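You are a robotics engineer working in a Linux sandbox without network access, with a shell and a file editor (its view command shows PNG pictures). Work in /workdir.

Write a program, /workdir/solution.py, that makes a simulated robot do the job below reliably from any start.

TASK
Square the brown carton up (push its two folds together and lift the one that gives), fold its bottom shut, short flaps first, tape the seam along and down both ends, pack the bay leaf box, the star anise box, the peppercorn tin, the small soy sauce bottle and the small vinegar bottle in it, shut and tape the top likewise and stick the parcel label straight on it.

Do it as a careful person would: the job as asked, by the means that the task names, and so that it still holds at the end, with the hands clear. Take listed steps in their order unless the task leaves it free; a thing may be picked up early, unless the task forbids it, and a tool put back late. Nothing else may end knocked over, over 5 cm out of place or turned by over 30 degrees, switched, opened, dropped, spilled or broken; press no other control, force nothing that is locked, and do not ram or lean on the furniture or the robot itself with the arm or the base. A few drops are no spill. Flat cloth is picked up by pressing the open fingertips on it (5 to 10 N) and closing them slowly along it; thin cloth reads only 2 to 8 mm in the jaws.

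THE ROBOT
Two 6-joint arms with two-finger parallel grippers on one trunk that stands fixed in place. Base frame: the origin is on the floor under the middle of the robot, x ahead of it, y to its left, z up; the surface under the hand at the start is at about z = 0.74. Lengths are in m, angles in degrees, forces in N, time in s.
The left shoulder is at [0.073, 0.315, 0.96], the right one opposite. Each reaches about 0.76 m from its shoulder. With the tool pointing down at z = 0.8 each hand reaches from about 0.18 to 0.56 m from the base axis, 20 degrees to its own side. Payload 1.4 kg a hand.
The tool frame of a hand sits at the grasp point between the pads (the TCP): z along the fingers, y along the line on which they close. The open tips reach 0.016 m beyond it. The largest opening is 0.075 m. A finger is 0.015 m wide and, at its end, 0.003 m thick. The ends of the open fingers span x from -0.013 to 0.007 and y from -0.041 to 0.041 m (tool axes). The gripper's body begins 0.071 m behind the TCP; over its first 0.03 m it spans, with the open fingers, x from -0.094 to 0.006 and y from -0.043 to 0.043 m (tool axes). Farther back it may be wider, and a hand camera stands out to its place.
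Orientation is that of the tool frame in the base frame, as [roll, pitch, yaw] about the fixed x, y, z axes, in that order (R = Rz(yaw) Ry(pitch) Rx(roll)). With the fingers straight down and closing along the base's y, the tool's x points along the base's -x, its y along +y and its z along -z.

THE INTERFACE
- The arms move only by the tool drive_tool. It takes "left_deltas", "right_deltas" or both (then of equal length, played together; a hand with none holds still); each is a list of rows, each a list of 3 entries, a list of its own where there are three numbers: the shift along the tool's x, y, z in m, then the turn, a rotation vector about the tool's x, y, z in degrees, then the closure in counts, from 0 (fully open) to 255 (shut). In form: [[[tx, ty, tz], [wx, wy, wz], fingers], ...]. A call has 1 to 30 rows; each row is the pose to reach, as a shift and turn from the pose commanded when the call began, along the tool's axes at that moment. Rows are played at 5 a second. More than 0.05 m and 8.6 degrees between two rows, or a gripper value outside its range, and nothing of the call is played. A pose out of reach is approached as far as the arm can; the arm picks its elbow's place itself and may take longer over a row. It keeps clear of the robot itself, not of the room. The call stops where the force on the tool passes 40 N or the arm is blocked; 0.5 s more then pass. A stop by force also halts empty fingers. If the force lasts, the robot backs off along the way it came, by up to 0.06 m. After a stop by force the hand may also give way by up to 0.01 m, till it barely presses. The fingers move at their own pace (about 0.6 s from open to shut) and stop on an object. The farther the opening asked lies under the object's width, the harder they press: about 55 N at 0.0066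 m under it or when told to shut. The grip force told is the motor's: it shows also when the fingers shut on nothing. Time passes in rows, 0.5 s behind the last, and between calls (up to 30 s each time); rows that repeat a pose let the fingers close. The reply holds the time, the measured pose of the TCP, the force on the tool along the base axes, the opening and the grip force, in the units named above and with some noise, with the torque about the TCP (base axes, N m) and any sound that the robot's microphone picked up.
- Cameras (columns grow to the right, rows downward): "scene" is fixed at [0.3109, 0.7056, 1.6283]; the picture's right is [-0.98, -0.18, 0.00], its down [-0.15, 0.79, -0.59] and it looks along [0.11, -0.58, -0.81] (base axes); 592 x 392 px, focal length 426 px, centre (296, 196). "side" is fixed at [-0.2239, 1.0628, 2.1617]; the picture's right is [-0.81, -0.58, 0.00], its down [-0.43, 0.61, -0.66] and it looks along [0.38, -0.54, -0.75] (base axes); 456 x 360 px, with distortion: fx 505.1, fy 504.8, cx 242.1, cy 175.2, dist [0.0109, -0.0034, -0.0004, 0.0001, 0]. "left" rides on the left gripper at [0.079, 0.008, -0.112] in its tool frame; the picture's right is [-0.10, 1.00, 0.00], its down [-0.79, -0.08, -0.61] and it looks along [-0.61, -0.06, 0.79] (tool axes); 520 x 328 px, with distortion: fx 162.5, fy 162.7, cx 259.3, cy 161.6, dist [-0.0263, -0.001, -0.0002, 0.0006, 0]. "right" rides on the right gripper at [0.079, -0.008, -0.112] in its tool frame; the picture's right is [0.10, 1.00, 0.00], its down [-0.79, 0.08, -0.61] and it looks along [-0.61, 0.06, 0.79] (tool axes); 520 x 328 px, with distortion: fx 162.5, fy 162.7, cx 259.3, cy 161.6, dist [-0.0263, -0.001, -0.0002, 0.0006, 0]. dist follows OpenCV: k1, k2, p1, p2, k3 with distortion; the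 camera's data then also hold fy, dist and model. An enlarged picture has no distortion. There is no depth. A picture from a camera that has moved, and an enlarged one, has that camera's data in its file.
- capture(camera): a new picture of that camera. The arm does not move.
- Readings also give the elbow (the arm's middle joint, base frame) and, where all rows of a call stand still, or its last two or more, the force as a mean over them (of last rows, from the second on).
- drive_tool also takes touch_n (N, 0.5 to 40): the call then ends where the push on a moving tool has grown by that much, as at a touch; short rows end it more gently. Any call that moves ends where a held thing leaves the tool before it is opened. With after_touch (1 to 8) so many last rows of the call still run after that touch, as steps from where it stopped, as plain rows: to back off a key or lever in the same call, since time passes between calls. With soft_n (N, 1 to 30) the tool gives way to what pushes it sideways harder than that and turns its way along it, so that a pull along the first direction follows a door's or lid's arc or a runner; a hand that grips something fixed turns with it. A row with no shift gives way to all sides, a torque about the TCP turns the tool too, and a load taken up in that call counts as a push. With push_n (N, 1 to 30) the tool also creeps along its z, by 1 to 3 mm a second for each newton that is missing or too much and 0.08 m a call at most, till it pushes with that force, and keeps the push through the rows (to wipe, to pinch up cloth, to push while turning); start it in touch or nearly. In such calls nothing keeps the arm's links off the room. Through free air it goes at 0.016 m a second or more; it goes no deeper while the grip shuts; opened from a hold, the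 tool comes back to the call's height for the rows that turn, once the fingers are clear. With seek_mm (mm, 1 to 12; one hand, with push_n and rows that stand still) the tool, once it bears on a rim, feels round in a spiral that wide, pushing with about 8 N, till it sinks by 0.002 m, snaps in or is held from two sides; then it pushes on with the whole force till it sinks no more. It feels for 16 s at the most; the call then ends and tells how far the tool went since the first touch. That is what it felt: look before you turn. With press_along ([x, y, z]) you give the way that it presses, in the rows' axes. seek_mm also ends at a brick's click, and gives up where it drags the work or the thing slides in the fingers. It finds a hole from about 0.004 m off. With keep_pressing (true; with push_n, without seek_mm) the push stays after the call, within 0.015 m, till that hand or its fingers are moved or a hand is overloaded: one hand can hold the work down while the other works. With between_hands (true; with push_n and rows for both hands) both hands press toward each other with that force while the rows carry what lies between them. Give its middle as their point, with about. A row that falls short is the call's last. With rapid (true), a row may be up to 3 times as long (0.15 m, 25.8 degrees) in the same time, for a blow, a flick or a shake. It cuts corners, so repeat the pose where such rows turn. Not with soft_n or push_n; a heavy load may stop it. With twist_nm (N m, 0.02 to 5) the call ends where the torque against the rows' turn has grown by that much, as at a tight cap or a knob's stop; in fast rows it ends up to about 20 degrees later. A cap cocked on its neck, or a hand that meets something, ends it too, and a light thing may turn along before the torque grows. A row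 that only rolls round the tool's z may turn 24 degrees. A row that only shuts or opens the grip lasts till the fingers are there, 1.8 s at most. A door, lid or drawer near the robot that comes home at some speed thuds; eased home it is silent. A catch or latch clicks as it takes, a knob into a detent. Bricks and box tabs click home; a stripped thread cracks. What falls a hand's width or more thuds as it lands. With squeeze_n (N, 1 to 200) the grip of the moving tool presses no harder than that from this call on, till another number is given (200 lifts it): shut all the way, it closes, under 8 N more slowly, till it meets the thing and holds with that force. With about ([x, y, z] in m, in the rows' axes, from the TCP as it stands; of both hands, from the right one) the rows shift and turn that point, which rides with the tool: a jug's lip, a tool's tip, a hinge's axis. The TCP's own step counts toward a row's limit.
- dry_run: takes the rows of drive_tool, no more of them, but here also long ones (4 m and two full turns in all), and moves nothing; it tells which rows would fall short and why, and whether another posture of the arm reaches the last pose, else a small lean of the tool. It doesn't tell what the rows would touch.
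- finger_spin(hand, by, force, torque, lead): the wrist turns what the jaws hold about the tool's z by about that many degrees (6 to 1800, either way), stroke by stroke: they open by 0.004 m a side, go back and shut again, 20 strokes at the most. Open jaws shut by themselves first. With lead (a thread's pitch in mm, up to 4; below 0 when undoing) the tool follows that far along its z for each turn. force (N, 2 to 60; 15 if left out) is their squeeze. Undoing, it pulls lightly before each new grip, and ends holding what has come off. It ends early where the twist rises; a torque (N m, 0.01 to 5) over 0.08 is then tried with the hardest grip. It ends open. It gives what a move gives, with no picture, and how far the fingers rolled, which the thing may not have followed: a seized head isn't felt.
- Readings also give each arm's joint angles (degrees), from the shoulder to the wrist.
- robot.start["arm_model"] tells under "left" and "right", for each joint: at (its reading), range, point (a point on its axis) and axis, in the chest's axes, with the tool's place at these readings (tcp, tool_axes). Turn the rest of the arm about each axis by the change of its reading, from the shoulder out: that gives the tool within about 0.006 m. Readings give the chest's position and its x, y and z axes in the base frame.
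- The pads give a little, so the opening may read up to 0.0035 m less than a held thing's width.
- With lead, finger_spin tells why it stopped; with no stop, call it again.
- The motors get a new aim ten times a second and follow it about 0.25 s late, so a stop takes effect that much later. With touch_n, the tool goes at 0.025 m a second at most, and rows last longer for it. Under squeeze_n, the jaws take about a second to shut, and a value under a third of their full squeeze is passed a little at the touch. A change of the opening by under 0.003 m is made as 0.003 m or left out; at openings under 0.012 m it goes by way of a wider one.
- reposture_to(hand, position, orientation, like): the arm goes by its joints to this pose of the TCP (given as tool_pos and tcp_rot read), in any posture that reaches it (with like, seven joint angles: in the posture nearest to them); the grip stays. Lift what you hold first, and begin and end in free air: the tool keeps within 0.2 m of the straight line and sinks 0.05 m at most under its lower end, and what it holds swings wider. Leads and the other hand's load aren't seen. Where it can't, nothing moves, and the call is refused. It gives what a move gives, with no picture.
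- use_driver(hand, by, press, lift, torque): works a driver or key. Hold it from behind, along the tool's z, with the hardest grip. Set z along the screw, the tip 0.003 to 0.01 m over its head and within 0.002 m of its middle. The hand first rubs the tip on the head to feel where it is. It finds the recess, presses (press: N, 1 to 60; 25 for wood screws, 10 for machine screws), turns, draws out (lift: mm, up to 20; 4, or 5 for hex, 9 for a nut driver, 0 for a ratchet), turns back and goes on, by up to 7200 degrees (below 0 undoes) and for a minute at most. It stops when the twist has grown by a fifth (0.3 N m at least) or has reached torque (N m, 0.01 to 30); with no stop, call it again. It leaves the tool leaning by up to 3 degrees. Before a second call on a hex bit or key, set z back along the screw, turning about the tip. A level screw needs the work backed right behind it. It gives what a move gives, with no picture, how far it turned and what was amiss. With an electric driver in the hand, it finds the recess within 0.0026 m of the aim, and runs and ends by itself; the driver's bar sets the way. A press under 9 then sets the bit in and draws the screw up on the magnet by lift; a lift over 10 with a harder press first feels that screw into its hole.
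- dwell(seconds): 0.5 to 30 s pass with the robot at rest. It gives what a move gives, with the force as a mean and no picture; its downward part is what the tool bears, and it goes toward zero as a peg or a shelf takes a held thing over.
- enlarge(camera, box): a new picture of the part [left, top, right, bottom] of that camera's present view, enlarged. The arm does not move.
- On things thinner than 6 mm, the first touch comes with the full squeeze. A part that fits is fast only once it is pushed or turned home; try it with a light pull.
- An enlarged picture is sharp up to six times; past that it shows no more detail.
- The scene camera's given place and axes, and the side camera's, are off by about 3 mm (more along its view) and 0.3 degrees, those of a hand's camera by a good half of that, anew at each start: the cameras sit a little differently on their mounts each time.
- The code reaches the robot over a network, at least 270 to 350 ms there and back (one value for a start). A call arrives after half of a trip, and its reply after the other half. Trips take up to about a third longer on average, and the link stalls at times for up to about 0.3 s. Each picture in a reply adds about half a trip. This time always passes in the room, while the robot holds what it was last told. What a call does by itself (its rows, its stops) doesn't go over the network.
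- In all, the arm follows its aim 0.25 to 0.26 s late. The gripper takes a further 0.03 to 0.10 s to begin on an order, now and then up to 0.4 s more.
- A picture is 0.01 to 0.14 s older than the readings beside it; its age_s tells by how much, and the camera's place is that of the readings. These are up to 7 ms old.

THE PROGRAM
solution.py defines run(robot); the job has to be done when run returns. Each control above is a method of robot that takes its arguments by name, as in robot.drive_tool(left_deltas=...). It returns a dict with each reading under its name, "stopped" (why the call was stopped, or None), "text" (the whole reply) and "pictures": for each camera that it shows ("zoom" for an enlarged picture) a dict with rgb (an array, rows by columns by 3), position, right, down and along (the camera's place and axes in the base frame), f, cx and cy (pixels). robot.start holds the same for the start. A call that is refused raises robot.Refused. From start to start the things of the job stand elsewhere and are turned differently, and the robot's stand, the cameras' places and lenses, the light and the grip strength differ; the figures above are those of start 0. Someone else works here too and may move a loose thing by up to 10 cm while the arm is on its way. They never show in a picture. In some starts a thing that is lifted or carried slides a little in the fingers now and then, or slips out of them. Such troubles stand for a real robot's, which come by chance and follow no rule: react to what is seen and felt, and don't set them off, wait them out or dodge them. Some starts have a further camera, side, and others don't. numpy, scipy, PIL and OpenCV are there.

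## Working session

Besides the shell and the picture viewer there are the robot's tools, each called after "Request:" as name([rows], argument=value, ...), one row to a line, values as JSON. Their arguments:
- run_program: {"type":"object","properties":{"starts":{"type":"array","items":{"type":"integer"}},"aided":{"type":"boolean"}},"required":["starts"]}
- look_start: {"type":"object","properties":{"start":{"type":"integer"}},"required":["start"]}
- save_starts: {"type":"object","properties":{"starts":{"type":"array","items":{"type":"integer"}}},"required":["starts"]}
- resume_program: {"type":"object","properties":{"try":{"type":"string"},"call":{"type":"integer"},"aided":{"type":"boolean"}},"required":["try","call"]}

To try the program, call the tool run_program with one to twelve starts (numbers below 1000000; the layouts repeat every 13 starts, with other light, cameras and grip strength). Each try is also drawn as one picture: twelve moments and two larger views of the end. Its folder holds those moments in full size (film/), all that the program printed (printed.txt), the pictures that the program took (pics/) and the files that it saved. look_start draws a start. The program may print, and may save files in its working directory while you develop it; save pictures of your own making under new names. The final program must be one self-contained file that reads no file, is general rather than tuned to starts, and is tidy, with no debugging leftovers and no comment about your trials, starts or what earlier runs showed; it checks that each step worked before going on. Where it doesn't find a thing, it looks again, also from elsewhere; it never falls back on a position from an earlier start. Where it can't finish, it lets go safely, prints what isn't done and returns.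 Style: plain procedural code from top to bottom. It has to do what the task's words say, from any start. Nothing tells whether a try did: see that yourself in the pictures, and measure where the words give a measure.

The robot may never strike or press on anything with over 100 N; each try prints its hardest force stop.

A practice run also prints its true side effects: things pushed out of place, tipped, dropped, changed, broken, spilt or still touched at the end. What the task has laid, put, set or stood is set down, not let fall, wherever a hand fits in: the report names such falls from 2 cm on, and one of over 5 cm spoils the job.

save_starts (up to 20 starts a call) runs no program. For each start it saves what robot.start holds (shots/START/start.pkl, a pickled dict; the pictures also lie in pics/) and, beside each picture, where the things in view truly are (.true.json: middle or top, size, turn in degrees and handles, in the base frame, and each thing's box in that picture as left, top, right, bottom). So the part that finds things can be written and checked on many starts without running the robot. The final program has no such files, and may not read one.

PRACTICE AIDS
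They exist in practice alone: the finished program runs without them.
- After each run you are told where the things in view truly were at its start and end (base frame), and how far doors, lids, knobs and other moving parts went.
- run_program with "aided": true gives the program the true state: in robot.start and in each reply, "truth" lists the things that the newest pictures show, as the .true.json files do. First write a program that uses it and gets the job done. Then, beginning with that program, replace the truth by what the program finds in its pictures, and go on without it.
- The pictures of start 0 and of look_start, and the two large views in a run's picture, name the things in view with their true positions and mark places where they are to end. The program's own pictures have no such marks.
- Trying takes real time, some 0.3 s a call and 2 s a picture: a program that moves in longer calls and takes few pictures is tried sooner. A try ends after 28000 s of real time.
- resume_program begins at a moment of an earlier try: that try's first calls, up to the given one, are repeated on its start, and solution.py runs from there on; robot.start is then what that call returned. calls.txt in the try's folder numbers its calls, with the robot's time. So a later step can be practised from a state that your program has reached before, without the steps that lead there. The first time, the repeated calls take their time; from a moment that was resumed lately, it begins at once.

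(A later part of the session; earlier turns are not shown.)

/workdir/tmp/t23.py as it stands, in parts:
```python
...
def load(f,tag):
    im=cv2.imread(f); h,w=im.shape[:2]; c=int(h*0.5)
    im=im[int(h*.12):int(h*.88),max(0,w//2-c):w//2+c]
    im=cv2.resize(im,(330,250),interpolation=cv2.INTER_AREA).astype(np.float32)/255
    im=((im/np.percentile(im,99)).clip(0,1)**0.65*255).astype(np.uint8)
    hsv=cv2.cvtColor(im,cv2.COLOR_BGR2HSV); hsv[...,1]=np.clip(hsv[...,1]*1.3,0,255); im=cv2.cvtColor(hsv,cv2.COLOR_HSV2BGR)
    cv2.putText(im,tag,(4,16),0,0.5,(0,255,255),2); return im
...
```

```bash
cd /workdir && ls runs/121_start1035/pics | grep png | awk -F_ '$1>=520 && $1<=720' | sed 's/.png//' | tr '\n' ' '; echo; sed -n 560,680p runs/121_start1035/calls.txt | awk '{printf "%s:%s:%s ", $1,$2,substr($4,1,2)}'; cat tmp/mont.py
```

```text
523_zoom 525_zoom 526_left 534_zoom 535_zoom 536_right 553_zoom 554_zoom 555_left 564_zoom 565_zoom 566_right 582_zoom 583_zoom 584_left 610_zoom 611_zoom 612_right 616_zoom 617_zoom 618_left 619_right 658_zoom 659_zoom 660_left 661_right 688_zoom 689_zoom 690_left 691_right 706_zoom 707_zoom 708_right 714_right 716_zoom 717_zoom 718_left 
560:1160.5:dr 561:1161.7:dr 562:1163.5:dr 563:1163.8:en 564:1164.3:en 565:1164.8:ca 566:1175.3:dr 567:1186.2:dr 568:1190.3:dr 569:1190.6:en 570:1191.0:en 571:1191.5:ca 572:1192.0:ca 573:1195.8:dr 574:1196.8:dr 575:1197.8:dr 576:1201.3:dr 577:1202.8:dr 578:1204.4:dr 579:1205.8:dr 580:1207.2:dr 581:1208.6:dr 582:1210.0:dr 583:1211.5:dr 584:1213.0:dr 585:1214.4:dr 586:1215.8:dr 587:1217.2:dr 588:1218.7:dr 589:1220.1:dr 590:1221.1:dr 591:1222.5:dr 592:1224.3:dr 593:1225.8:dr 594:1227.2:dr 595:1228.6:dr 596:1230.0:dr 597:1231.3:dr 598:1232.7:dr 599:1234.2:dr 600:1235.4:dr 601:1236.6:dr 602:1237.8:dr 603:1239.0:dr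 604:1240.0:dr 605:1241.0:dr 606:1253.8:dw 607:1257.1:dr 608:1264.7:dr 609:1265.0:en 610:1265.5:en 611:1266.0:ca 612:1266.4:ca 613:1270.5:dr 614:1271.5:dr 615:1272.5:dr 616:1273.5:dr 617:1274.5:dr 618:1275.9:dr 619:1277.3:dr 620:1279.3:dr 621:1280.7:dr 622:1282.1:dr 623:1283.6:dr 624:1285.0:dr 625:1286.2:dr 626:1287.5:dr 627:1288.7:dr 628:1289.9:dr 629:1291.1:dr 630:1295.6:dr 631:1297.6:dr 632:1301.2:dr 633:1304.8:dr 634:1315.6:dw 635:1318.6:dr 636:1320.0:dr 637:1321.7:dr 638:1329.0:dr 639:1329.3:en 640:1329.8:en 641:1330.3:ca 642:1330.7:ca 643:1334.5:dr 644:1335.5:dr 645:1336.9:dr 646:1343.7:dr 647:1344.9:dr 648:1355.7:dw 649:1358.8:dr 650:1363.2:dr 651:1364.6:dr 652:1366.0:dr 653:1367.6:dr 654:1374.6:dr 655:1376.0:dr 656:1376.3:en 657:1376.8:en 658:1377.2:ca 659:1379.4:dr 660:1380.4:dr 661:1381.8:dr 662:1383.5:dr 663:1385.1:dr 664:1385.4:ca 665:1390.3:dr 666:1390.6:en 667:1391.0:en 668:1391.5:ca 669:1394.2:dr 670:1395.4:dr 671:1397.2:dr 672:1399.5:dr 673:1401.1:dr 674:1402.5:dr 675:1403.7:dr 676:1404.7:dr 677:1412.2:dr 678:1418.6:dr 679:1418.9:ca 680:1426.8:dr #!/usr/bin/env python3
"""mont.py rundir n n n ... [-w width] -> tmp/mont.jpg"""
import sys,glob,cv2,numpy as np
a=sys.argv[1:]; W=520
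if '-w' in a: i=a.index('-w'); W=int(a[i+1]); a=a[:i]+a[i+2:]
ims=[]
for x in a:
    if not x.isdigit() or '_' in x: run=glob.glob(f'/workdir/runs/{x}*')[0]; continue
    for f in glob.glob(f'{run}/pics/{int(x):03d}_*.png'):
        im=cv2.resize(cv2.imread(f),(W,W*2//3),interpolation=cv2.INTER_AREA); cv2.putText(im,run[-2:]+' '+f.split('/')[-1][:-4],(4,16),cv2.FONT_HERSHEY_SIMPLEX,0.55,(0,255,255),2); ims.append(im)
n=3 if len(ims)>4 else 2
ims+=[np.zeros_like(ims[0])]*(-len(ims)%n)
cv2.imwrite('/workdir/tmp/mont.jpg',np.vstack([np.hstack(ims[i:i+n]) for i in range(0,len(ims),n)]),[1,88])
```

```bash
cd /workdir && python3 tmp/mont.py 121_start1035 564 565 566 582 583 584 610 611 612 616 617 618 -w 620
```

```text
(no output)
```

View /workdir/tmp/mont.jpg

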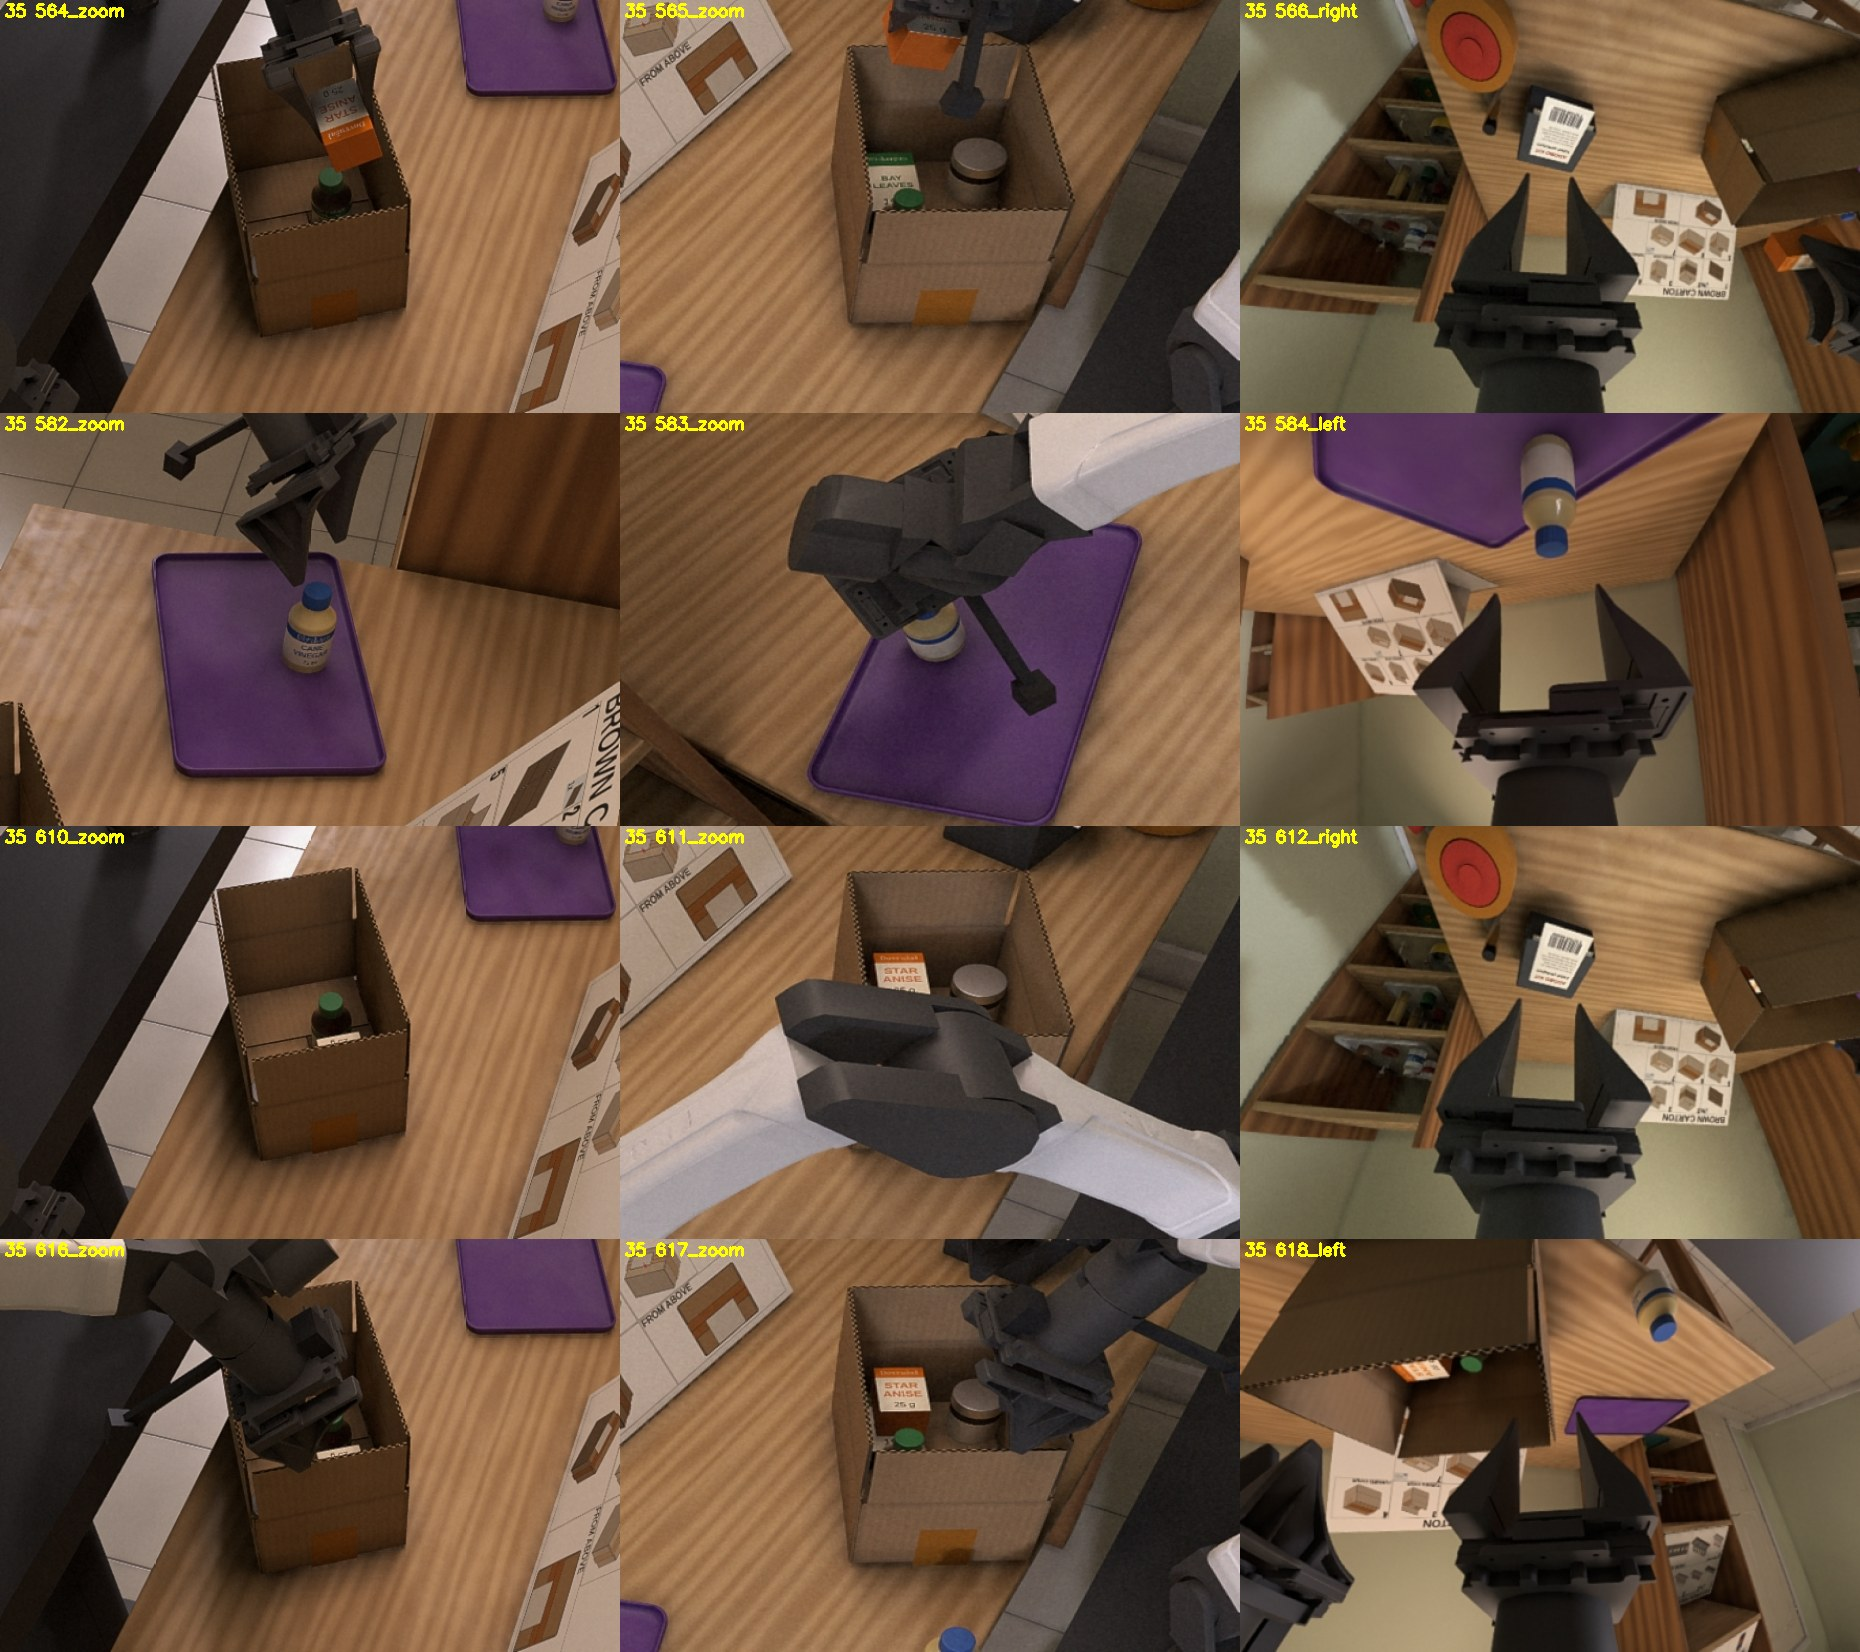

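```bash
cd /workdir && sed -n 520,570p runs/121_start1035/calls.txt | awk '{printf "%s:%s:%s ", $1,$2,substr($4,1,2)}'; echo; cat new/c_move.py; ls runs/121_start1035/film
```

```text
520:1098.9:ca 521:1101.2:dr 522:1102.2:dr 523:1103.6:dr 524:1105.0:dr 525:1106.5:dr 526:1107.9:dr 527:1108.9:dr 528:1110.2:dr 529:1111.6:dr 530:1112.8:dr 531:1114.0:dr 532:1115.4:dr 533:1116.8:dr 534:1118.2:dr 535:1123.0:dr 536:1123.3:en 537:1123.8:en 538:1124.2:ca 539:1126.6:dr 540:1127.6:dr 541:1129.2:dr 542:1131.8:dr 543:1134.0:dr 544:1136.8:dr 545:1137.8:dr 546:1138.8:dr 547:1140.5:dr 548:1141.9:dr 549:1143.1:dr 550:1144.7:dr 551:1146.5:dw 552:1147.5:dr 553:1148.9:dr 554:1150.2:dr 555:1152.6:dr 556:1155.5:dr 557:1156.5:dr 558:1157.5:dr 559:1159.1:dr 560:1160.5:dr 561:1161.7:dr 562:1163.5:dr 563:1163.8:en 564:1164.3:en 565:1164.8:ca 566:1175.3:dr 567:1186.2:dr 568:1190.3:dr 569:1190.6:en 570:1191.0:en 
# ---------------------------------------------------------------- moving

WIDE = 0.075
MOST_LAG = (0.1, 18.0)  # a tool that stays farther behind its command counts as blocked


def begin(robot):
    load_arms(robot.start)
    S.update(robot=robot, reply=robot.start, things={}, opening=dict.fromkeys(HANDS, WIDE), trim=dict.fromkeys(HANDS, NONE))
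    S.update(held=dict.fromkeys(HANDS), load=dict.fromkeys(HANDS), adrift={}, other_ways=[])
    S.update(sent={hand: read_pose(hand) for hand in HANDS}, told={hand: read_pose(hand) for hand in HANDS})


def read_pose(hand):
    reply = S["reply"]
    return pose(reply[hand + "_tool_pos"], Rot.from_euler("xyz", reply[hand + "_tcp_rot"], degrees=True).as_matrix())


def truly(hand, T):
    return forward(ARM[hand], inverse(READ[hand], T))[0]


def as_read(hand, T):
    """The pose to ask for so that the tool, with the weight it bears, truly comes to T; kept within the joints' ends."""
    arm, held = READ[hand], S["held"][hand]
    if held and held["name"] == "gun":
        T = pushing(hand, T, GUN_WEIGHT * UP, np.cross(T[:3, :3] @ apply(inv(held["grip"]), GUN_MIDDLE), GUN_WEIGHT * UP))
    q = inverse(ARM[hand], T)
    return forward(arm, np.clip(q, np.maximum(arm["low"] + 1.5, [-999, -999, 19, -999, -999, -999]), arm["high"] - 1.5))[0]


def here(hand):
    return truly(hand, read_pose(hand))


def told(hand):
    return S["told"][hand]


def tip_of(hand):
    return apply(here(hand), TIP)


def width(hand):
    return S["reply"][hand + "_grip_width"]


def tip_at(place, R, point=TIP):
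    return pose(place - R @ point, R)


def hold(hand, name, grip, balls):
    """Notes that a hand has taken a thing from its place; the grip and the balls that fill the thing are in its own frame."""
    S["held"][hand], S["load"][hand] = dict(name=name, grip=grip, place=S["things"].pop(name), width=width(hand)), carried(inv(grip), balls)


def empty(hand):
    S["held"][hand] = S["load"][hand] = None


def start_afresh(hands):
    for hand in hands:
        S["sent"][hand], S["told"][hand], S["adrift"][hand] = read_pose(hand), here(hand), 0


def anchor(hand):
    """After a stop or a row that fell short the robot's command is not quite the one noted here; a move by the joints makes them one."""
    T = S["sent"][hand]
    S["adrift"].pop(hand, None)
    with contextlib.suppress(S["robot"].Refused):
        S["reply"] = S["robot"].reposture_to(hand=hand, position=T[:3, 3].tolist(), orientation=Rot.from_matrix(T[:3, :3]).as_euler("xyz", degrees=True).tolist(),
                                             like=list(S["reply"][hand + "_joint angles"]))


def note_shortfalls(paths):
    """Adds up by how much the hands' commands have stayed behind the ends of these paths; returns the hands for which that is too much."""
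    for hand, rows, by in re.findall(r"(left|right) hand out of reach.*?: row ([\d, ]+).*short by ([\d.]+) m", S["reply"]["text"]):
        rows = [int(row) for row in re.findall(r"\d+", rows)]
        S["adrift"].setdefault(hand, 0)
        if hand in paths and rows[-1] >= len(paths[hand]):
            S["adrift"][hand] += float(by) + apart(paths[hand][min(rows[0], len(paths[hand])) - 1], paths[hand][-1])[0]
    return [hand for hand in paths if S["adrift"].get(hand, 0) > 0.02]


def play(paths, **options):
    """Plays lists of tool poses, one list for each hand that moves; a stop on the way is trouble."""
    fine = {hand: [S["sent"][hand]] for hand in paths}
    for i in range(max(len(path) for path in paths.values())):
        legs = {hand: (fine[hand][-1], as_read(hand, path[min(i, len(path) - 1)])) for hand, path in paths.items()}
        n = max(len(line(A, B, 0.045, 8.0)) for A, B in legs.values())
        for hand, (A, B) in legs.items():
            fine[hand] += [blend(A, B, (k + 1) / n) for k in range(n)]
    for first in range(1, len(fine[hand]), 30):
        rows = {}
        for hand, path in fine.items():
            closure = round(255 * (1 - S["opening"][hand] / WIDE))
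            deltas = [inv(path[first - 1]) @ T for T in path[first:first + 30]]
            rows[hand + "_deltas"] = [[D[:3, 3].tolist(), rotvec(D[:3, :3]).tolist(), closure] for D in deltas]
            S["sent"][hand] = path[first:first + 30][-1]
        S["reply"] = S["robot"].drive_tool(**rows, **options)
        after_call(paths)  #dbg
        if S["reply"]["stopped"]:
            start_afresh(HANDS)
            raise Trouble(f"the arm {S['reply']['stopped']}")
        short = note_shortfalls({hand: path[first:first + 30] for hand, path in fine.items()})
        if short:
            S["told"].update({hand: truly(hand, S["sent"][hand]) for hand in paths})
            start_afresh(short)
            raise FellShort("a pose was out of reach")
    S["told"].update({hand: path[-1] for hand, path in paths.items()})


def route(hand, goals, step=0.03, turn=7.0):
    return [T for A, B in zip([told(hand)] + list(goals), goals) for T in line(A, B, step, turn)]


def go(hand, *goals, step=0.03, turn=7.0):
    play({hand: route(hand, goals, step, turn)})


def together(goals, step=0.025, turn=7.0):
    play({hand: route(hand, way, step, turn) for hand, way in goals.items()})


def settle(hand, T, tries=2):
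    """Makes up for the joints' friction until the tool rests at T, but does not force it against what holds it up."""
    for _ in range(tries):
        miss = apply(T, TIP) - apply(here(hand), TIP)
        if np.linalg.norm(miss) < 0.002:
            break
        lead = told(hand)[:3, 3] + miss - T[:3, 3]
        if np.linalg.norm(lead) > 0.014: log("  settle", hand, "miss", mm(miss), "lead", mm(lead))  #dbg
        go(hand, pose(T[:3, 3] + lead * min(1, 0.02 / (np.linalg.norm(lead) + 1e-6)), told(hand)[:3, :3]))


def jaws(hand, opening, **options):
    S["opening"][hand] = opening
    play({hand: [told(hand)] * 2}, **options)


def wait(seconds):
    S["reply"] = S["robot"].dwell(seconds=seconds)


def other_arm(hand):
    """Balls round the other arm and what it holds."""
    other = OTHER[hand]
    balls = outline(other, here(other))
    return balls if S["load"][other] is None else np.vstack([balls, carried(here(other), S["load"][other])])


def way_out(hand, T, blocks):
    """Of some straight ways that lead a hand from T out of the work, the one with the most room."""
    ways = [line(T, moved(backed(T, back), up * UP + aside), 0.012) for back, up in ((0.07, 0), (0.05, 0.05), (0, 0.09))
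            for aside in (NONE, 0.03 * X, -0.03 * X, 0.03 * Y, -0.03 * Y)]
    scores = [ease(hand, np.array(way), blocks, other_arm(hand), width(hand), S["load"][hand], 0.04, 0.0) for way in ways]
    return ways[np.argmax([score.mean() + score.min() for score in scores])]


def way_to(hand, T, blocks, opening=None):
    """A clear path for a hand; where the work is too near for one curve, it begins or ends with a straight stretch."""
    opening = S["opening"][hand] if opening is None else opening
    if hand in S["adrift"]:
        anchor(hand)
    ways = []
    for leave, arrive in ((0, 0), (1, 0), (0, 1), (1, 1)):
        head = [told(hand)] + (way_out(hand, told(hand), blocks)[1::2] if leave else [])
        tail = (way_out(hand, T, blocks)[1::2][::-1] if arrive else []) + [T]
        path, room = passage(hand, head[-1], tail[0], blocks, other_arm(hand), max(opening, width(hand)), S["load"][hand])
        for way in (head[1:], tail[:-1]):
            room = min([room, *ease(hand, np.array(way), blocks, other_arm(hand), width(hand), S["load"][hand], 0.04, 0.0)]) if way else room
        ways.append((room, head[1:] + path + tail[1:]))
        if room > 0.25:
            break
    room, path = max(ways, key=lambda way: way[0])
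    if room < 0.2: log("  travel", hand, "room", round(room, 2), len(ways))  #dbg
    S["opening"][hand], S["trim"][hand] = opening, NONE
    return path


def travel(hand, T, blocks, opening=None):
    """Takes a hand to T along a clear path; where the robot cuts that short, it plans anew from there."""
    for tries_left in (2, 1, 0):
        try:
            play({hand: way_to(hand, T, blocks, opening)})
            break
        except FellShort:
            log("  fell short", hand, mm(apart(here(hand), T)[0]))  #dbg
            if not tries_left:
                raise
    if hand in S["adrift"] or not close(here(hand), T, 0.012, 2.2):
        anchor(hand)
        log("  anchored", hand, np.round(apart(here(hand), T), 3))  #dbg


def pushing(hand, T, force=NONE, moment=NONE):
    """The pose to ask for so that the soft joints hold the tool at T while it gives this force and moment."""
    q = inverse(ARM[hand], T)
    _, points, axes = forward(ARM[hand], q)
    torque = np.cross(axes, T[:3, 3] - points) @ force + axes @ moment
    return forward(ARM[hand], q + np.degrees(torque / STIFFNESS))[0]


def effort(T, force=NONE, moment=NONE, free=NONE, point=TIP):
    """What a hand is to do: be at T and push; along free, the work decides where its point comes to rest."""
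    return T, force, moment, free, point


def servo(efforts, step=0.008):
    """One step of pushing, for one hand or both; learns from where they come to rest and returns by how much they miss."""
    goals, misses = {}, {}
    for hand, (T, force, moment, _, _) in efforts.items():
        goal = moved(pushing(hand, T, force, moment), S["trim"][hand])
        near = blend(T, here(hand), min(1, 0.015 / (apart(T, here(hand))[0] + 1e-6)))
        goals[hand] = [blend(near, goal, 1 / max(1, *np.divide(apart(near, goal), MOST_LAG)))]
    together(goals, step, 5.0)
    for hand, (T, _, _, free, point) in efforts.items():
        misses[hand] = miss = apply(here(hand), point) - apply(T, point)
        S["trim"][hand] = np.clip(S["trim"][hand] - 0.7 * (miss - free * (miss @ free)), -0.035, 0.035)
    D["misses"] = misses  #dbg
    return misses


def rest_pose(hand):
    return pose([0.27, SIDE[hand] * 0.33, 1.0], leaning(0, 22))


def rest(*hands):
    for hand in hands:
        if apart(told(hand), rest_pose(hand))[0] > 0.01:
            travel(hand, rest_pose(hand), room())


00_0s.png
01_43s.png
02_130s.png
03_182s.png
04_316s.png
05_456s.png
06_637s.png
07_880s.png
08_1201s.png
09_1412s.png
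10_1652s.png
11_1872s.png
```

```bash
cd /workdir && cat new/g_sight.py; sed -n 1,152p new/g_room.py | grep -n "def room" -A32; python3 - <<'EOF'
import json
for n in ('584_left','618_left','612_right'):
    d=json.load(open(f'/workdir/runs/121_start1035/pics/{n}.json')); print(n,{k:d[k] for k in d if k in('position','along')})
EOF
```

```text
# ---------------------------------------------------------------- finding the squared carton by its edges

def edge_maps(picture):
    """For a fine and a coarse search, and eight directions each: how much more of an edge there is at a pixel than round about."""
    if "edges" not in picture:
        logs = np.log(cv2.GaussianBlur(picture["rgb"].astype(np.float32), (0, 0), 0.9) + 10)
        shades = np.dstack([logs.mean(2), 1.5 * (logs[..., 0] - logs[..., 2])])
        gx, gy = (cv2.Sobel(shades, cv2.CV_32F, *order) / 8 for order in ((1, 0), (0, 1)))
        fine, coarse = [], []
        for angle in np.arange(8) * 22.5:
            over, along = (np.linalg.norm(float(cos(a)) * gx + float(sin(a)) * gy, axis=2) for a in (angle, angle + 90))
            edge = np.maximum(over - 1.5 * along, 0)
            edge /= edge + 0.025
            wide = cv2.dilate(cv2.GaussianBlur(edge, (0, 0), 1), np.ones((7, 7), np.uint8))
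            fine.append(cv2.GaussianBlur(edge, (0, 0), 1.3) - cv2.blur(edge, (31, 31)))
            coarse.append(cv2.GaussianBlur(wide, (0, 0), 1.5) - cv2.blur(wide, (41, 41)))
        picture["edges"] = np.vstack(fine), np.vstack(coarse)
    return picture["edges"]


def carton_edges(upper, lower):
    """Points on the carton's edges and the edges' directions there, in its own frame."""
    lines = [([a * ON_SIDE, b * END, -HALF[2]], [a * ON_SIDE, b * END, HALF[2]]) for a in (-1, 1) for b in (-1, 1)]
    if upper == SHUT:
        lines += [([x, -END, TOP], [x, END, TOP]) for x in (-TAPE / 2, TAPE / 2)]
    for name, (F, low, high) in panels(upper, lower).items():
        if "wall" not in name:
            angle = (lower if "below" in name else upper)[name.split()[0]]
            rim = apply(F, [[x, CARD / 2 if angle < 70 else CARD, z] for x, z in ((low[0], 0), (low[0], high[2]), (high[0], high[2]), (high[0], 0))])
            lines += (list(zip(rim, rim[1:])) if angle < 70 else []) + ([(rim[0], rim[3])] if angle > 30 else [])
    rows = [np.r_[p, unit(np.subtract(b, a))] for a, b in lines for p in np.linspace(a, b, 2 * round(np.linalg.norm(np.subtract(b, a)) / 0.01) + 1)[1::2]]
    return np.array(rows)


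def unhidden(points, eye, upper, lower):
    """Which points, in the carton's frame, none of its panels hides from an eye."""
    free, starts = np.ones(len(points), bool), points + 0.008 * unit(eye - points)
    for F, low, high in panels(upper, lower).values():
        a, b = apply(inv(F), starts) - CARD / 2 * Y, apply(inv(F), eye) - CARD / 2 * Y
        share = a[:, 1] / (a[:, 1] - b[1] + 1e-9)
        hit = (a + share[:, None] * (b - a))[:, ::2]
        free &= ~((share > 0) & (share < 1) & (hit > np.array(low)[::2] - 0.003).all(1) & (hit < np.array(high)[::2] + 0.003).all(1))
    return free


def edge_match(picture, edges, B, level):
    """For each of many poses of the carton, the sum of the edge map over its edges' points, and how many of them are in sight."""
    places = B[:, None, :3, 3] + edges[:, :3] @ B[:, :3, :3].transpose(0, 2, 1)
    uv, distance = project(picture, places)
    way = project(picture, places + 0.004 * edges[:, 3:] @ B[:, :3, :3].transpose(0, 2, 1))[0] - uv
    weight = (sample(picture["sight"], uv, cv2.INTER_NEAREST) > distance + 0.01) * np.minimum(np.linalg.norm(way, axis=-1) / 3, 1)
    uv[..., 1] += np.round(np.arctan2(-way[..., 0], way[..., 1]) * 8 / math.pi) % 8 * len(picture["rgb"])
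    return (weight * sample(edge_maps(picture)[level], uv)).sum(1), weight.sum(1)


def fit_carton(pictures, within, turn, before, upper, lower):
    """The carton, shifted and turned on the table from where it was before, as it best fits the pictures; its walls' shear; and how clearly it shows."""
    edges, loose = carton_edges(upper, lower), upper == lower == OPEN

    def poses(numbers, sheared=True):
        shear = np.eye(3) + sheared * loose * (rot(UP, numbers[:, 3]) - np.eye(3)) * X
        return pose(before[:3, 3] + numbers[:, :3] * (X + Y), rot(UP, numbers[:, 2]) @ before[:3, :3] @ shear)

    def judge(near, level, every=1):
        back = inv(poses(near[None], False)[0])
        shown = [edges[unhidden(edges[:, :3], apply(back, picture["T"][:3, 3]), upper, lower)][::every] for picture in pictures]
        return lambda numbers: np.sum([edge_match(picture, own, poses(numbers), level) for picture, own in zip(pictures, shown) if len(own)], 0)

    tries = np.pad(lattice((-within, -within), (within, within), 0.007, np.arange(-turn, turn + 1, 4)), ((0, 0), (0, 1)))
    rough, results = judge(np.zeros(4), 1, 3), []
    for start in [np.zeros(4)] + peaks(tries, np.concatenate([rough(part)[0] for part in np.array_split(tries, len(tries) // 2000)]), 4, 0.02):
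        for level, spread in [(1, [0.005, 0.005, 3, 6])] * (1 + loose) + [(0, [0.003, 0.003, 1.5, 2.5])]:
            fine = judge(start, level)
            start = best_of(lambda numbers: fine(numbers)[0], start, spread, 4, 80)[0]
        results.append((*fine(start[None])[:, 0], start))
    total, count, best = max(results, key=lambda result: result[0])
    rival = max([other for other, _, numbers in results if np.linalg.norm((numbers - best)[:3] * [1, 1, 0.002]) > 0.02] + [0])
    D.setdefault("fits", []).append("%.2f/%.2f/%d" % (total / (count + 40), 1 - rival / max(total, 1e-6), count))  #dbg
    return poses(best[None], False)[0], loose * best[3], total / (count + 40) * (1 if rival < 0.87 * total else 0.5)


def expect(B, upper, lower):
    """Notes how the carton is about to lie, and that it may instead be found as it was."""
    S["other_ways"] = [(S["things"]["carton"], S["upper"], S["lower"])]
    S["things"]["carton"], S["upper"], S["lower"] = B, dict(upper), dict(lower)


def find_carton(free=HANDS):
    """Finds the squared carton anew, at need with the free hands looking from elsewhere; tells whether it has stayed where it was."""
    before, pictures = S["things"]["carton"], []
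    ways = [(before, S["upper"], S["lower"])] + S["other_ways"]
    for k, (radius, within, turn) in enumerate(((0.22, 0.13, 32), (0.32, 0.13, 64), (0.36, 0.2, 88))):
        stations = look_out(free if k == 2 else (), before[:3, 3])
        pictures = pictures * (k < 2) + glance(before[:3, 3], radius)
        fits = [(*fit_carton(pictures, within, turn, *way), *way[1:]) for way in ways]
        B, shear, score, upper, lower = max(fits, key=lambda fit: fit[2] * (1.2 if fit is fits[0] else 1))
        carton_seen(pictures, B, fits)  #dbg
        if score > 0.13:
            S.update(shear=shear, upper=upper, lower=lower, other_ways=[])
            return has_stayed("carton", B, stations)
    raise Trouble("the carton is not to be seen as it should stand")


def stands():
    return S["things"]["carton"][2, 2] > 0.9


def tape_shows(pictures):
    """For spots along the shut carton's seam and down its ends: 1 if they show tape, which is redder than the card beside it, -1 if they are bare, 0 if unseen."""
    B = S["things"]["carton"]
    spots = np.array([[0, y, TOP, *UP] for y in np.linspace(-0.1, 0.1, 11)] + [[0, s * END, TOP - z, *(s * Y)] for s in (-1, 1) for z in (0.012, 0.022, 0.032, 0.042)])
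    places = np.stack([apply(B, spots[:, :3] + x * X) for x in (-0.008, 0, 0.008, -0.047, -0.037, 0.037, 0.047)])
    best = np.full(len(spots), -9.0)
    for picture in pictures:
        logs = np.log(cv2.GaussianBlur(picture["rgb"].astype(np.float32), (0, 0), 1.2) + 5)
        red = sample(logs[..., 0] - logs[..., 1], project(picture, places)[0])
        seen = in_sight(picture, places).all(0) & ((unit(picture["T"][:3, 3] - places[0]) * (spots[:, 3:] @ B[:3, :3].T)).sum(1) > 0.25)
        best[seen] = np.maximum(best, red[:3].mean(0) - red[3:].mean(0))[seen]
    log("  tape", (np.maximum(best, -0.99) * 100).round().astype(int))  #dbg
    return np.where(best > np.where(spots[:, 5] > 0, 0.085, 0.025), 1, -1) * (best > -9)


20:def room(*but):
21-    """Blocks for the table, for the shelves at its two ends and for the things on it."""
22-    near, right = S["edges"]
23-    return [block(pose(), [near, -1.2, 0.6], [1.2, 1.2, TABLE]), block(pose(), [near + 0.34, right + 0.025, 0], [1.2, -2, 2]),
24-            block(pose(), [near + 0.1, right - 0.06, 0], [1.2, -2, 2]), block(pose(), [near + 0.1, right + TABLE_LENGTH + 0.03, 0], [1.2, 2, 2])] + known_blocks(*but)
25-
26-
27-def glance(place, radius=0.2, hands=HANDS):
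28-    """Pictures of a place from the fixed cameras and from those hands that see it."""
29-    pictures = [look(camera, place, radius) for camera in S["whole"]]
30-    for hand in hands:
31-        lens = here(hand) @ pose(LENS)
32-        if unit(place - lens[:3, 3]) @ lens[:3, :3] @ [-0.61, 0, 0.79] > 0.55:
33-            pictures.append(look(hand))
34-    return pictures
35-
36-
37-def without(picture, blocks):
38-    """A picture in which some blocks, and whatever is in line with them, count as hidden."""
39-    sight, grid = picture["sight"].copy(), np.array(list(itertools.product(np.linspace(-1, 1, 7), repeat=3)))
40-    for back, half in blocks:
41-        places = apply(inv(back), grid * (half + 0.003))
42-        places = places[(places - picture["T"][:3, 3]) @ picture["T"][:3, 2] > 0.02]
43-        if len(places):
44-            cv2.fillConvexPoly(sight, cv2.convexHull(project(picture, places)[0].astype(np.int32)), 0)
45-    return dict(picture, sight=sight, colours=colours(picture))
46-
47-
48-def over_table(picture):
49-    """A picture in which whatever is seen against the floor or the shelf counts as hidden."""
50-    spots = on_level(picture, np.indices(picture["sight"].shape)[::-1].transpose(1, 2, 0), TABLE)
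51-    return dict(picture, sight=picture["sight"] * ((spots[..., 0] > S["edges"][0] + 0.01) & (spots[..., 1] < S["edges"][1] + TABLE_LENGTH - 0.01)))
52-
584_left {'position': [0.4026, 0.6004, 0.8974], 'along': [0.9261, -0.348, -0.1461]}
618_left {'position': [0.152, 0.1201, 1.0122], 'along': [0.8197, 0.4331, -0.375]}
612_right {'position': [0.1587, -0.3343, 1.0766], 'along': [0.8739, 0.0442, -0.4841]}
```

```bash
cd /workdir && cat new/h_gun.py | sed -n 20,111p; grep -n "def bring_gun" -A28 new/k_tape.py; sed -n 53,152p new/g_room.py; grep -n "STIFFNESS" new/*.py | head -3
```

```text
        jaws("right", 0.0, squeeze_n=200)
        log("  gun grip", mm(here("right")[:3, 3] - T[:3, 3]), rotvec(T[:3, :3].T @ here("right")[:3, :3]).round(1), width("right"))  #dbg
        if 0.018 < width("right") < 0.026 and close(here("right"), T, 0.009, 2.5):
            S.setdefault("gun's home", S["things"]["gun"])
            hold("right", "gun", grip, GUN_BALLS)
            return go("right", moved(T, 0.01 * UP), moved(T, 0.05 * UP), step=0.015)
        jaws("right", 0.06)
        go("right", backed(T, 0.085))
        anchor("right")
    raise Trouble("the tape gun could not be gripped")


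def gun_droop():
    """By how much the gun's nose has sunk in the working grip, as the dark ring round its hub shows in the right hand's picture; 0 if it does not show."""
    picture = look("right")
    shade = np.log(cv2.GaussianBlur(picture["rgb"].max(2).astype(np.float32), (0, 0), 1) + 10)
    rings = np.array([HUB + 0.028 * UP + radius * rot(UP, a)[0] for radius in (0.0345, 0.037, 0.0395) for a in range(120, 241, 3)])

    def darkness(numbers):
        G = here("right") @ inv(WORKING) @ pose(HANDLE + numbers[:, :3] * (X + Y), rot(Y, numbers[:, 2])) @ pose(-HANDLE)
        inner, ring, outer = np.split(sample(shade, project(picture, G[:, None, :3, 3] + rings @ G[:, :3, :3].transpose(0, 2, 1))[0]), 3, 1)
        return np.sqrt(np.maximum(np.minimum(inner, outer) - ring, 0)).mean(1)

    tries = lattice((-0.014, -0.004), (0.014, 0.004), 0.0007, np.arange(-12, 25, 1.5))
    best, score = best_of(darkness, tries[darkness(tries).argmax()], [0.0007, 0.0007, 1.5], 6)
    log("  droop", mm(best[:2]), best[2].round(1), score.round(2))  #dbg
    return best[2] * (score > 0.45)


def lay_gun(G):
    """Lays the gun down at G; one that has sunk in the fingers meets the table nose first and may turn back in a looser grip."""
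    T = G @ S["held"]["right"]["grip"]
    travel("right", moved(T, 0.05 * UP), room())
    go("right", moved(T, 0.012 * UP), step=0.015)
    log("  lay gun", mm(here("right")[:3, 3] - told("right")[:3, 3]))  #dbg
    if close(here("right"), told("right"), 0.018, 4):
        settle("right", moved(T, 0.012 * UP), 1)
    else:
        jaws("right", 0.0, squeeze_n=10)
    empty("right")
    S["things"]["gun"] = G
    go("right", moved(told("right"), -0.014 * UP), step=0.004)
    jaws("right", 0.06)
    go("right", backed(told("right"), 0.08), step=0.02)


def carrying_grip(G):
    """The grip for taking the gun from where it lies to G."""
    score = np.minimum(gun_room(S["things"]["gun"], CARRYING), gun_room(G, CARRYING))
    k = (np.minimum(score, 0.8) - 0.015 * np.arange(len(score))).argmax()
    log("  carry grip", k, "score", score[k].round(2))  #dbg
    return CARRYING[k]


def parking_place():
    """A place out of the way where the gun can be carried to and then be gripped for work."""
    (near, right), C = S["edges"], S["things"]["carton"]
    G = flat_poses(lattice((near + 0.02, right + 0.05), (0.6, 0.0), 0.02, np.arange(-180, 180, 10)), GUN_LYING)
    balls = G[:, None, :3, 3] + GUN_BALLS[:, :3] @ G[:, :3, :3].transpose(0, 2, 1)
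    hub = G[:, :3, 3] + G[:, :3, :3] @ HUB
    busy = [] if S["upper"] else [block(C, [-0.18, -0.4, 0], [0.14, 0.11, 0.1])]
    clear = (gaps(balls, room("gun")[1:] + busy) - GUN_BALLS[:, 3]).min(1)
    aside = np.linalg.norm(balls[..., :2] - [0.46, S.setdefault("middle", C[1, 3] - 0.08)], axis=2).min(1)
    inside = np.minimum(hub[:, 0] - near, hub[:, 1] - right - 0.02)
    score = np.minimum(np.minimum(clear / 0.035, (inside - 0.03) / 0.04), 1)
    for further in (lambda: gun_room(G, WORKING), lambda: np.max([np.minimum(gun_room(G, grip), first) for grip, first in zip(CARRYING, gun_room(S["things"]["gun"], CARRYING))], 0)):
        G, score, aside, inside = (v[score > min(0.3, score.max() - 0.1)] for v in (G, score, aside, inside))
        score = np.minimum(score, further() / 0.8)
    k = (score + np.minimum(aside, 0.42) / 0.3 + inside).argmax()
    log("  parking", G[k, :2, 3], round(yaw_of(G[k])), "score", score[k].round(2), "aside", aside[k].round(2))  #dbg
    return G[k]


def park_gun():
    def choose():
        S["parking"] = parking_place()
        return carrying_grip(S["parking"])

    take_gun(choose)
    lay_gun(S["parking"])


def return_gun():
    home = S["gun's home"]
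    take_gun(lambda: carrying_grip(home))
    lay_gun(home)
    look_again("gun", ["right"])
    if not close(S["things"]["gun"], home, 0.03, 15):
        raise Trouble("the tape gun does not lie in its place")
    rest(*HANDS)


92:def bring_gun():
93-    """Takes the gun to the carton's right end while the left hand keeps the flaps shut; a gun that has sunk in the fingers is gripped anew."""
94-    for tries in range(4):
95-        take_gun(working_grip)
96-        level = np.clip(gun_droop(), -3.5, 3.5)
97-        if tries == 0:
98-            press_roof()
99-        travel("right", S["things"]["carton"] @ rolling(*GUN_WAY[0]) @ WORKING, room())
100-        droop, held = gun_droop() - level, S["held"]["right"]
101-        if droop < 2.5 + tries / 2:
102-            return
103-        held["grip"] = pose(HANDLE, rot(Y, -0.7 * droop) @ WORKING[:3, :3])
104-        S["load"]["right"] = carried(inv(held["grip"]), GUN_BALLS)
105-        lay_gun(held["place"])
106-    raise Trouble("the tape gun does not stay put in the fingers")
107-
108-
109-def roll_on_top(y, slope):
110-    """Rolls the gun along the carton's top to y; returns the roller's height."""
111-    z = roll_to(y, LEVEL, slope, -UP, 5)[1]
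112-    if z < LEVEL - 0.016:
113-        raise Trouble("the tape gun has slipped off the carton's top")
114-    return z
115-
116-
117-def set_on_top(y):
118-    """Lifts the roller over the carton's right edge and sets it down at y, or else a little farther in; returns that y and its height."""
119-    for start in (y, y + 0.014):
120-        for back, above, force in ((0.024, 0.016, 0), (0.012, 0.014, 0), (0, 0.01, 0), (0, 0, 2.5), (0, 0, 5)):

def find_good(name, pictures, low, high, step, any_way):
    """The pose and the score of one of the goods, standing or lying as it last did; with any_way a round one may do either."""
    good, old, pictures = GOODS[name], S["things"].get(name), [over_table(picture) for picture in pictures]
    floor = TABLE + 0.004 * (np.abs(apply(inv(S["things"]["tray"]), [*(low + high) / 2, TABLE])[:2]) < (0.085, 0.145)).all()
    low, high = np.maximum(low, (S["edges"][0] + 0.025, -1)), np.minimum(high, (1, S["edges"][1] + TABLE_LENGTH - 0.025))

    def fit(toppled):
        yaws, z = [0] if good["round"] and not toppled else np.arange(-180, 180, 15), floor + good["size"][0 if toppled else 2] / 2
        return find(pictures, good["probes"], z, low, high, yaws, step / (1 + (len(yaws) == 1)), pose(NONE, rot(X, 90 * toppled)), None if any_way else old)

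    fits = map(fit, (False, True) if any_way and good["round"] else [old is not None and old[2, 2] < 0.9])
    return max(fits, key=lambda found: sum(colour_match(picture, good["probes"], found[0][None])[0] for picture in pictures))


def search(name, pictures, near=None, within=0.13, step=0.012, any_way=False):
    """A thing's pose and whether it shows clearly; it is sought near a place if one is given."""
    low, high = ((0.25, -0.7), (0.8, 0.75)) if near is None else (near[:2] - within, near[:2] + within)
    pictures = [without(picture, known_blocks(name, "feeder" if name == "label" else "tray")) for picture in pictures]
    if name == "carton":
        T, score = find_flat(pictures, np.maximum(low, (0.3, -0.15)), np.minimum(high, (0.66, 0.4)), S["things"].get(name))
    elif name == "board":
        T, score = find(pictures, BOARD_PROBES, TABLE + 0.005, (0.52, -0.3), (0.85, 0.25), np.arange(-18, 19, 6), 1.5 * step, BOARD)
    elif name == "gun":
        T, score = find(pictures, GUN_PROBES, GUN_LYING, low, high, np.arange(-180, 180, 12), 1.5 * step)
    elif name == "label":
        T, score = find(pictures, np.vstack([LABEL_PROBES, weighed(FEEDER_PROBES, 0.5)]), TABLE + 0.075, low, high, np.arange(-140, -39, 10), 1.3 * step)
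    elif name == "tray":
        T, score = find(pictures, TRAY_PROBES, TABLE + 0.012, np.maximum(low, (0.3, 0)), high, np.arange(0, 180, 7.5), step)
    else:
        T, score = find_good(name, pictures, low, high, step, any_way)
    log("  seen", name, T[:3, 3], round(yaw_of(T)), round(score, 2), true_miss(name, T), D.pop("pooled", ""))  #dbg
    search_seen(name, pictures, T, score)  #dbg
    return T, score > 0.4


def find_all(pictures):
    things, S["edges"] = {}, table_edges(pictures)
    S["things"] = things
    for name in ["carton", "board", "gun", "label", "tray", *sorted(GOODS, key=lambda name: "tin" in name)]:
        near = things["tray"][:3, 3] if name in GOODS else None
        T, clear = search(name, pictures, near, 0.15)
        if not clear:
            T, clear = search(name, glance(T[:3, 3], 0.3) + pictures, near, 0.2, 0.008)
        if not clear:
            raise Trouble(f"the {name} is not to be seen")
        things[name] = T
    things["feeder"] = things["label"]


def survey():
    open_cameras()
    pictures, rows = measure_arms()
    S.update(survey=([{key: picture[key] for key in ("camera", "given", "read")} for picture in pictures], rows), upper=None, lower=None)
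    for hand in HANDS:
        travel(hand, rest_pose(hand), [block(pose(), [0.2, -1, 0.6], [1.2, 1, 0.85])])
    pictures += [look(camera, np.array([0.48, y, TABLE]), 0.22) for camera in S["whole"] for y in (-0.35, 0.0, 0.4)] + [look(hand) for hand in HANDS]
    find_all(pictures)
    record("survey", pictures)  #dbg


def lookout(hand, place, facing=UP):
    """A free pose from which a hand's camera sees a place well, from the side that the place faces."""
    T = forward(ARM[hand], np.random.default_rng(0).uniform([-55, -25, 50, -10, 30, -100], [55, 60, 140, 75, 150, 100], (6000, 6)))[0]
    to = place - T[:, :3, 3] - T[:, :3, :3] @ LENS
    view = np.minimum((unit(to) * (T[:, :3, :3] @ [-0.2, 0, 0.98])).sum(1), 0.85) + np.minimum(-unit(to) @ facing, 0.65) - 2 * np.abs(np.linalg.norm(to, axis=1) - 0.27)
    few = np.argsort(-view)[:600]
    score = ease(hand, T[few], room(), other_arm(hand), width(hand), S["load"][hand], 0.06, 0.0)
    return T[few][(2 * np.minimum(score, 0.7) + view[few]).argmax()]


def look_out(hands, place):
    """Sends some hands to where they see a place well; returns where they came from."""
    stations = {hand: told(hand) for hand in reversed(list(hands))}
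    for hand in hands:
        travel(hand, lookout(hand, place), room())
    return stations


def has_stayed(name, T, stations):
    """Notes a thing's new pose and tells whether it is about the old one; if so, hands that went to look return to their stations."""
    S["things"][name], stayed = T, close(S["things"][name], T, 0.02, 11)
    for hand in stations if stayed else ():
        travel(hand, stations[hand], room())
    return stayed


def look_again(name, hands=HANDS):
    """Finds a thing anew near where it was last seen, at need from elsewhere; tells whether it has stayed there."""
    place, pictures = S["things"][name][:3, 3], []
    for k, (radius, within, step) in enumerate(((0.25 if name == "carton" else 0.2, 0.13, 0.012), (0.33, 0.13, 0.008), (0.3, 0.25, 0.009))):
        stations = look_out(hands if k == 2 else (), place)
        pictures = pictures * (k < 2) + glance(place, radius, hands)
        T, clear = search(name, pictures, place, within, step)
        if clear:
            S["last seen in"] = pictures
            return has_stayed(name, T, stations)
    raise Trouble(f"the {name} is not to be seen")


new/b_arm.py:4:STIFFNESS = np.array([80.0, 80, 80, 10, 10, 10])
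new/c_move.py:201:    return forward(ARM[hand], q + np.degrees(torque / STIFFNESS))[0]
```

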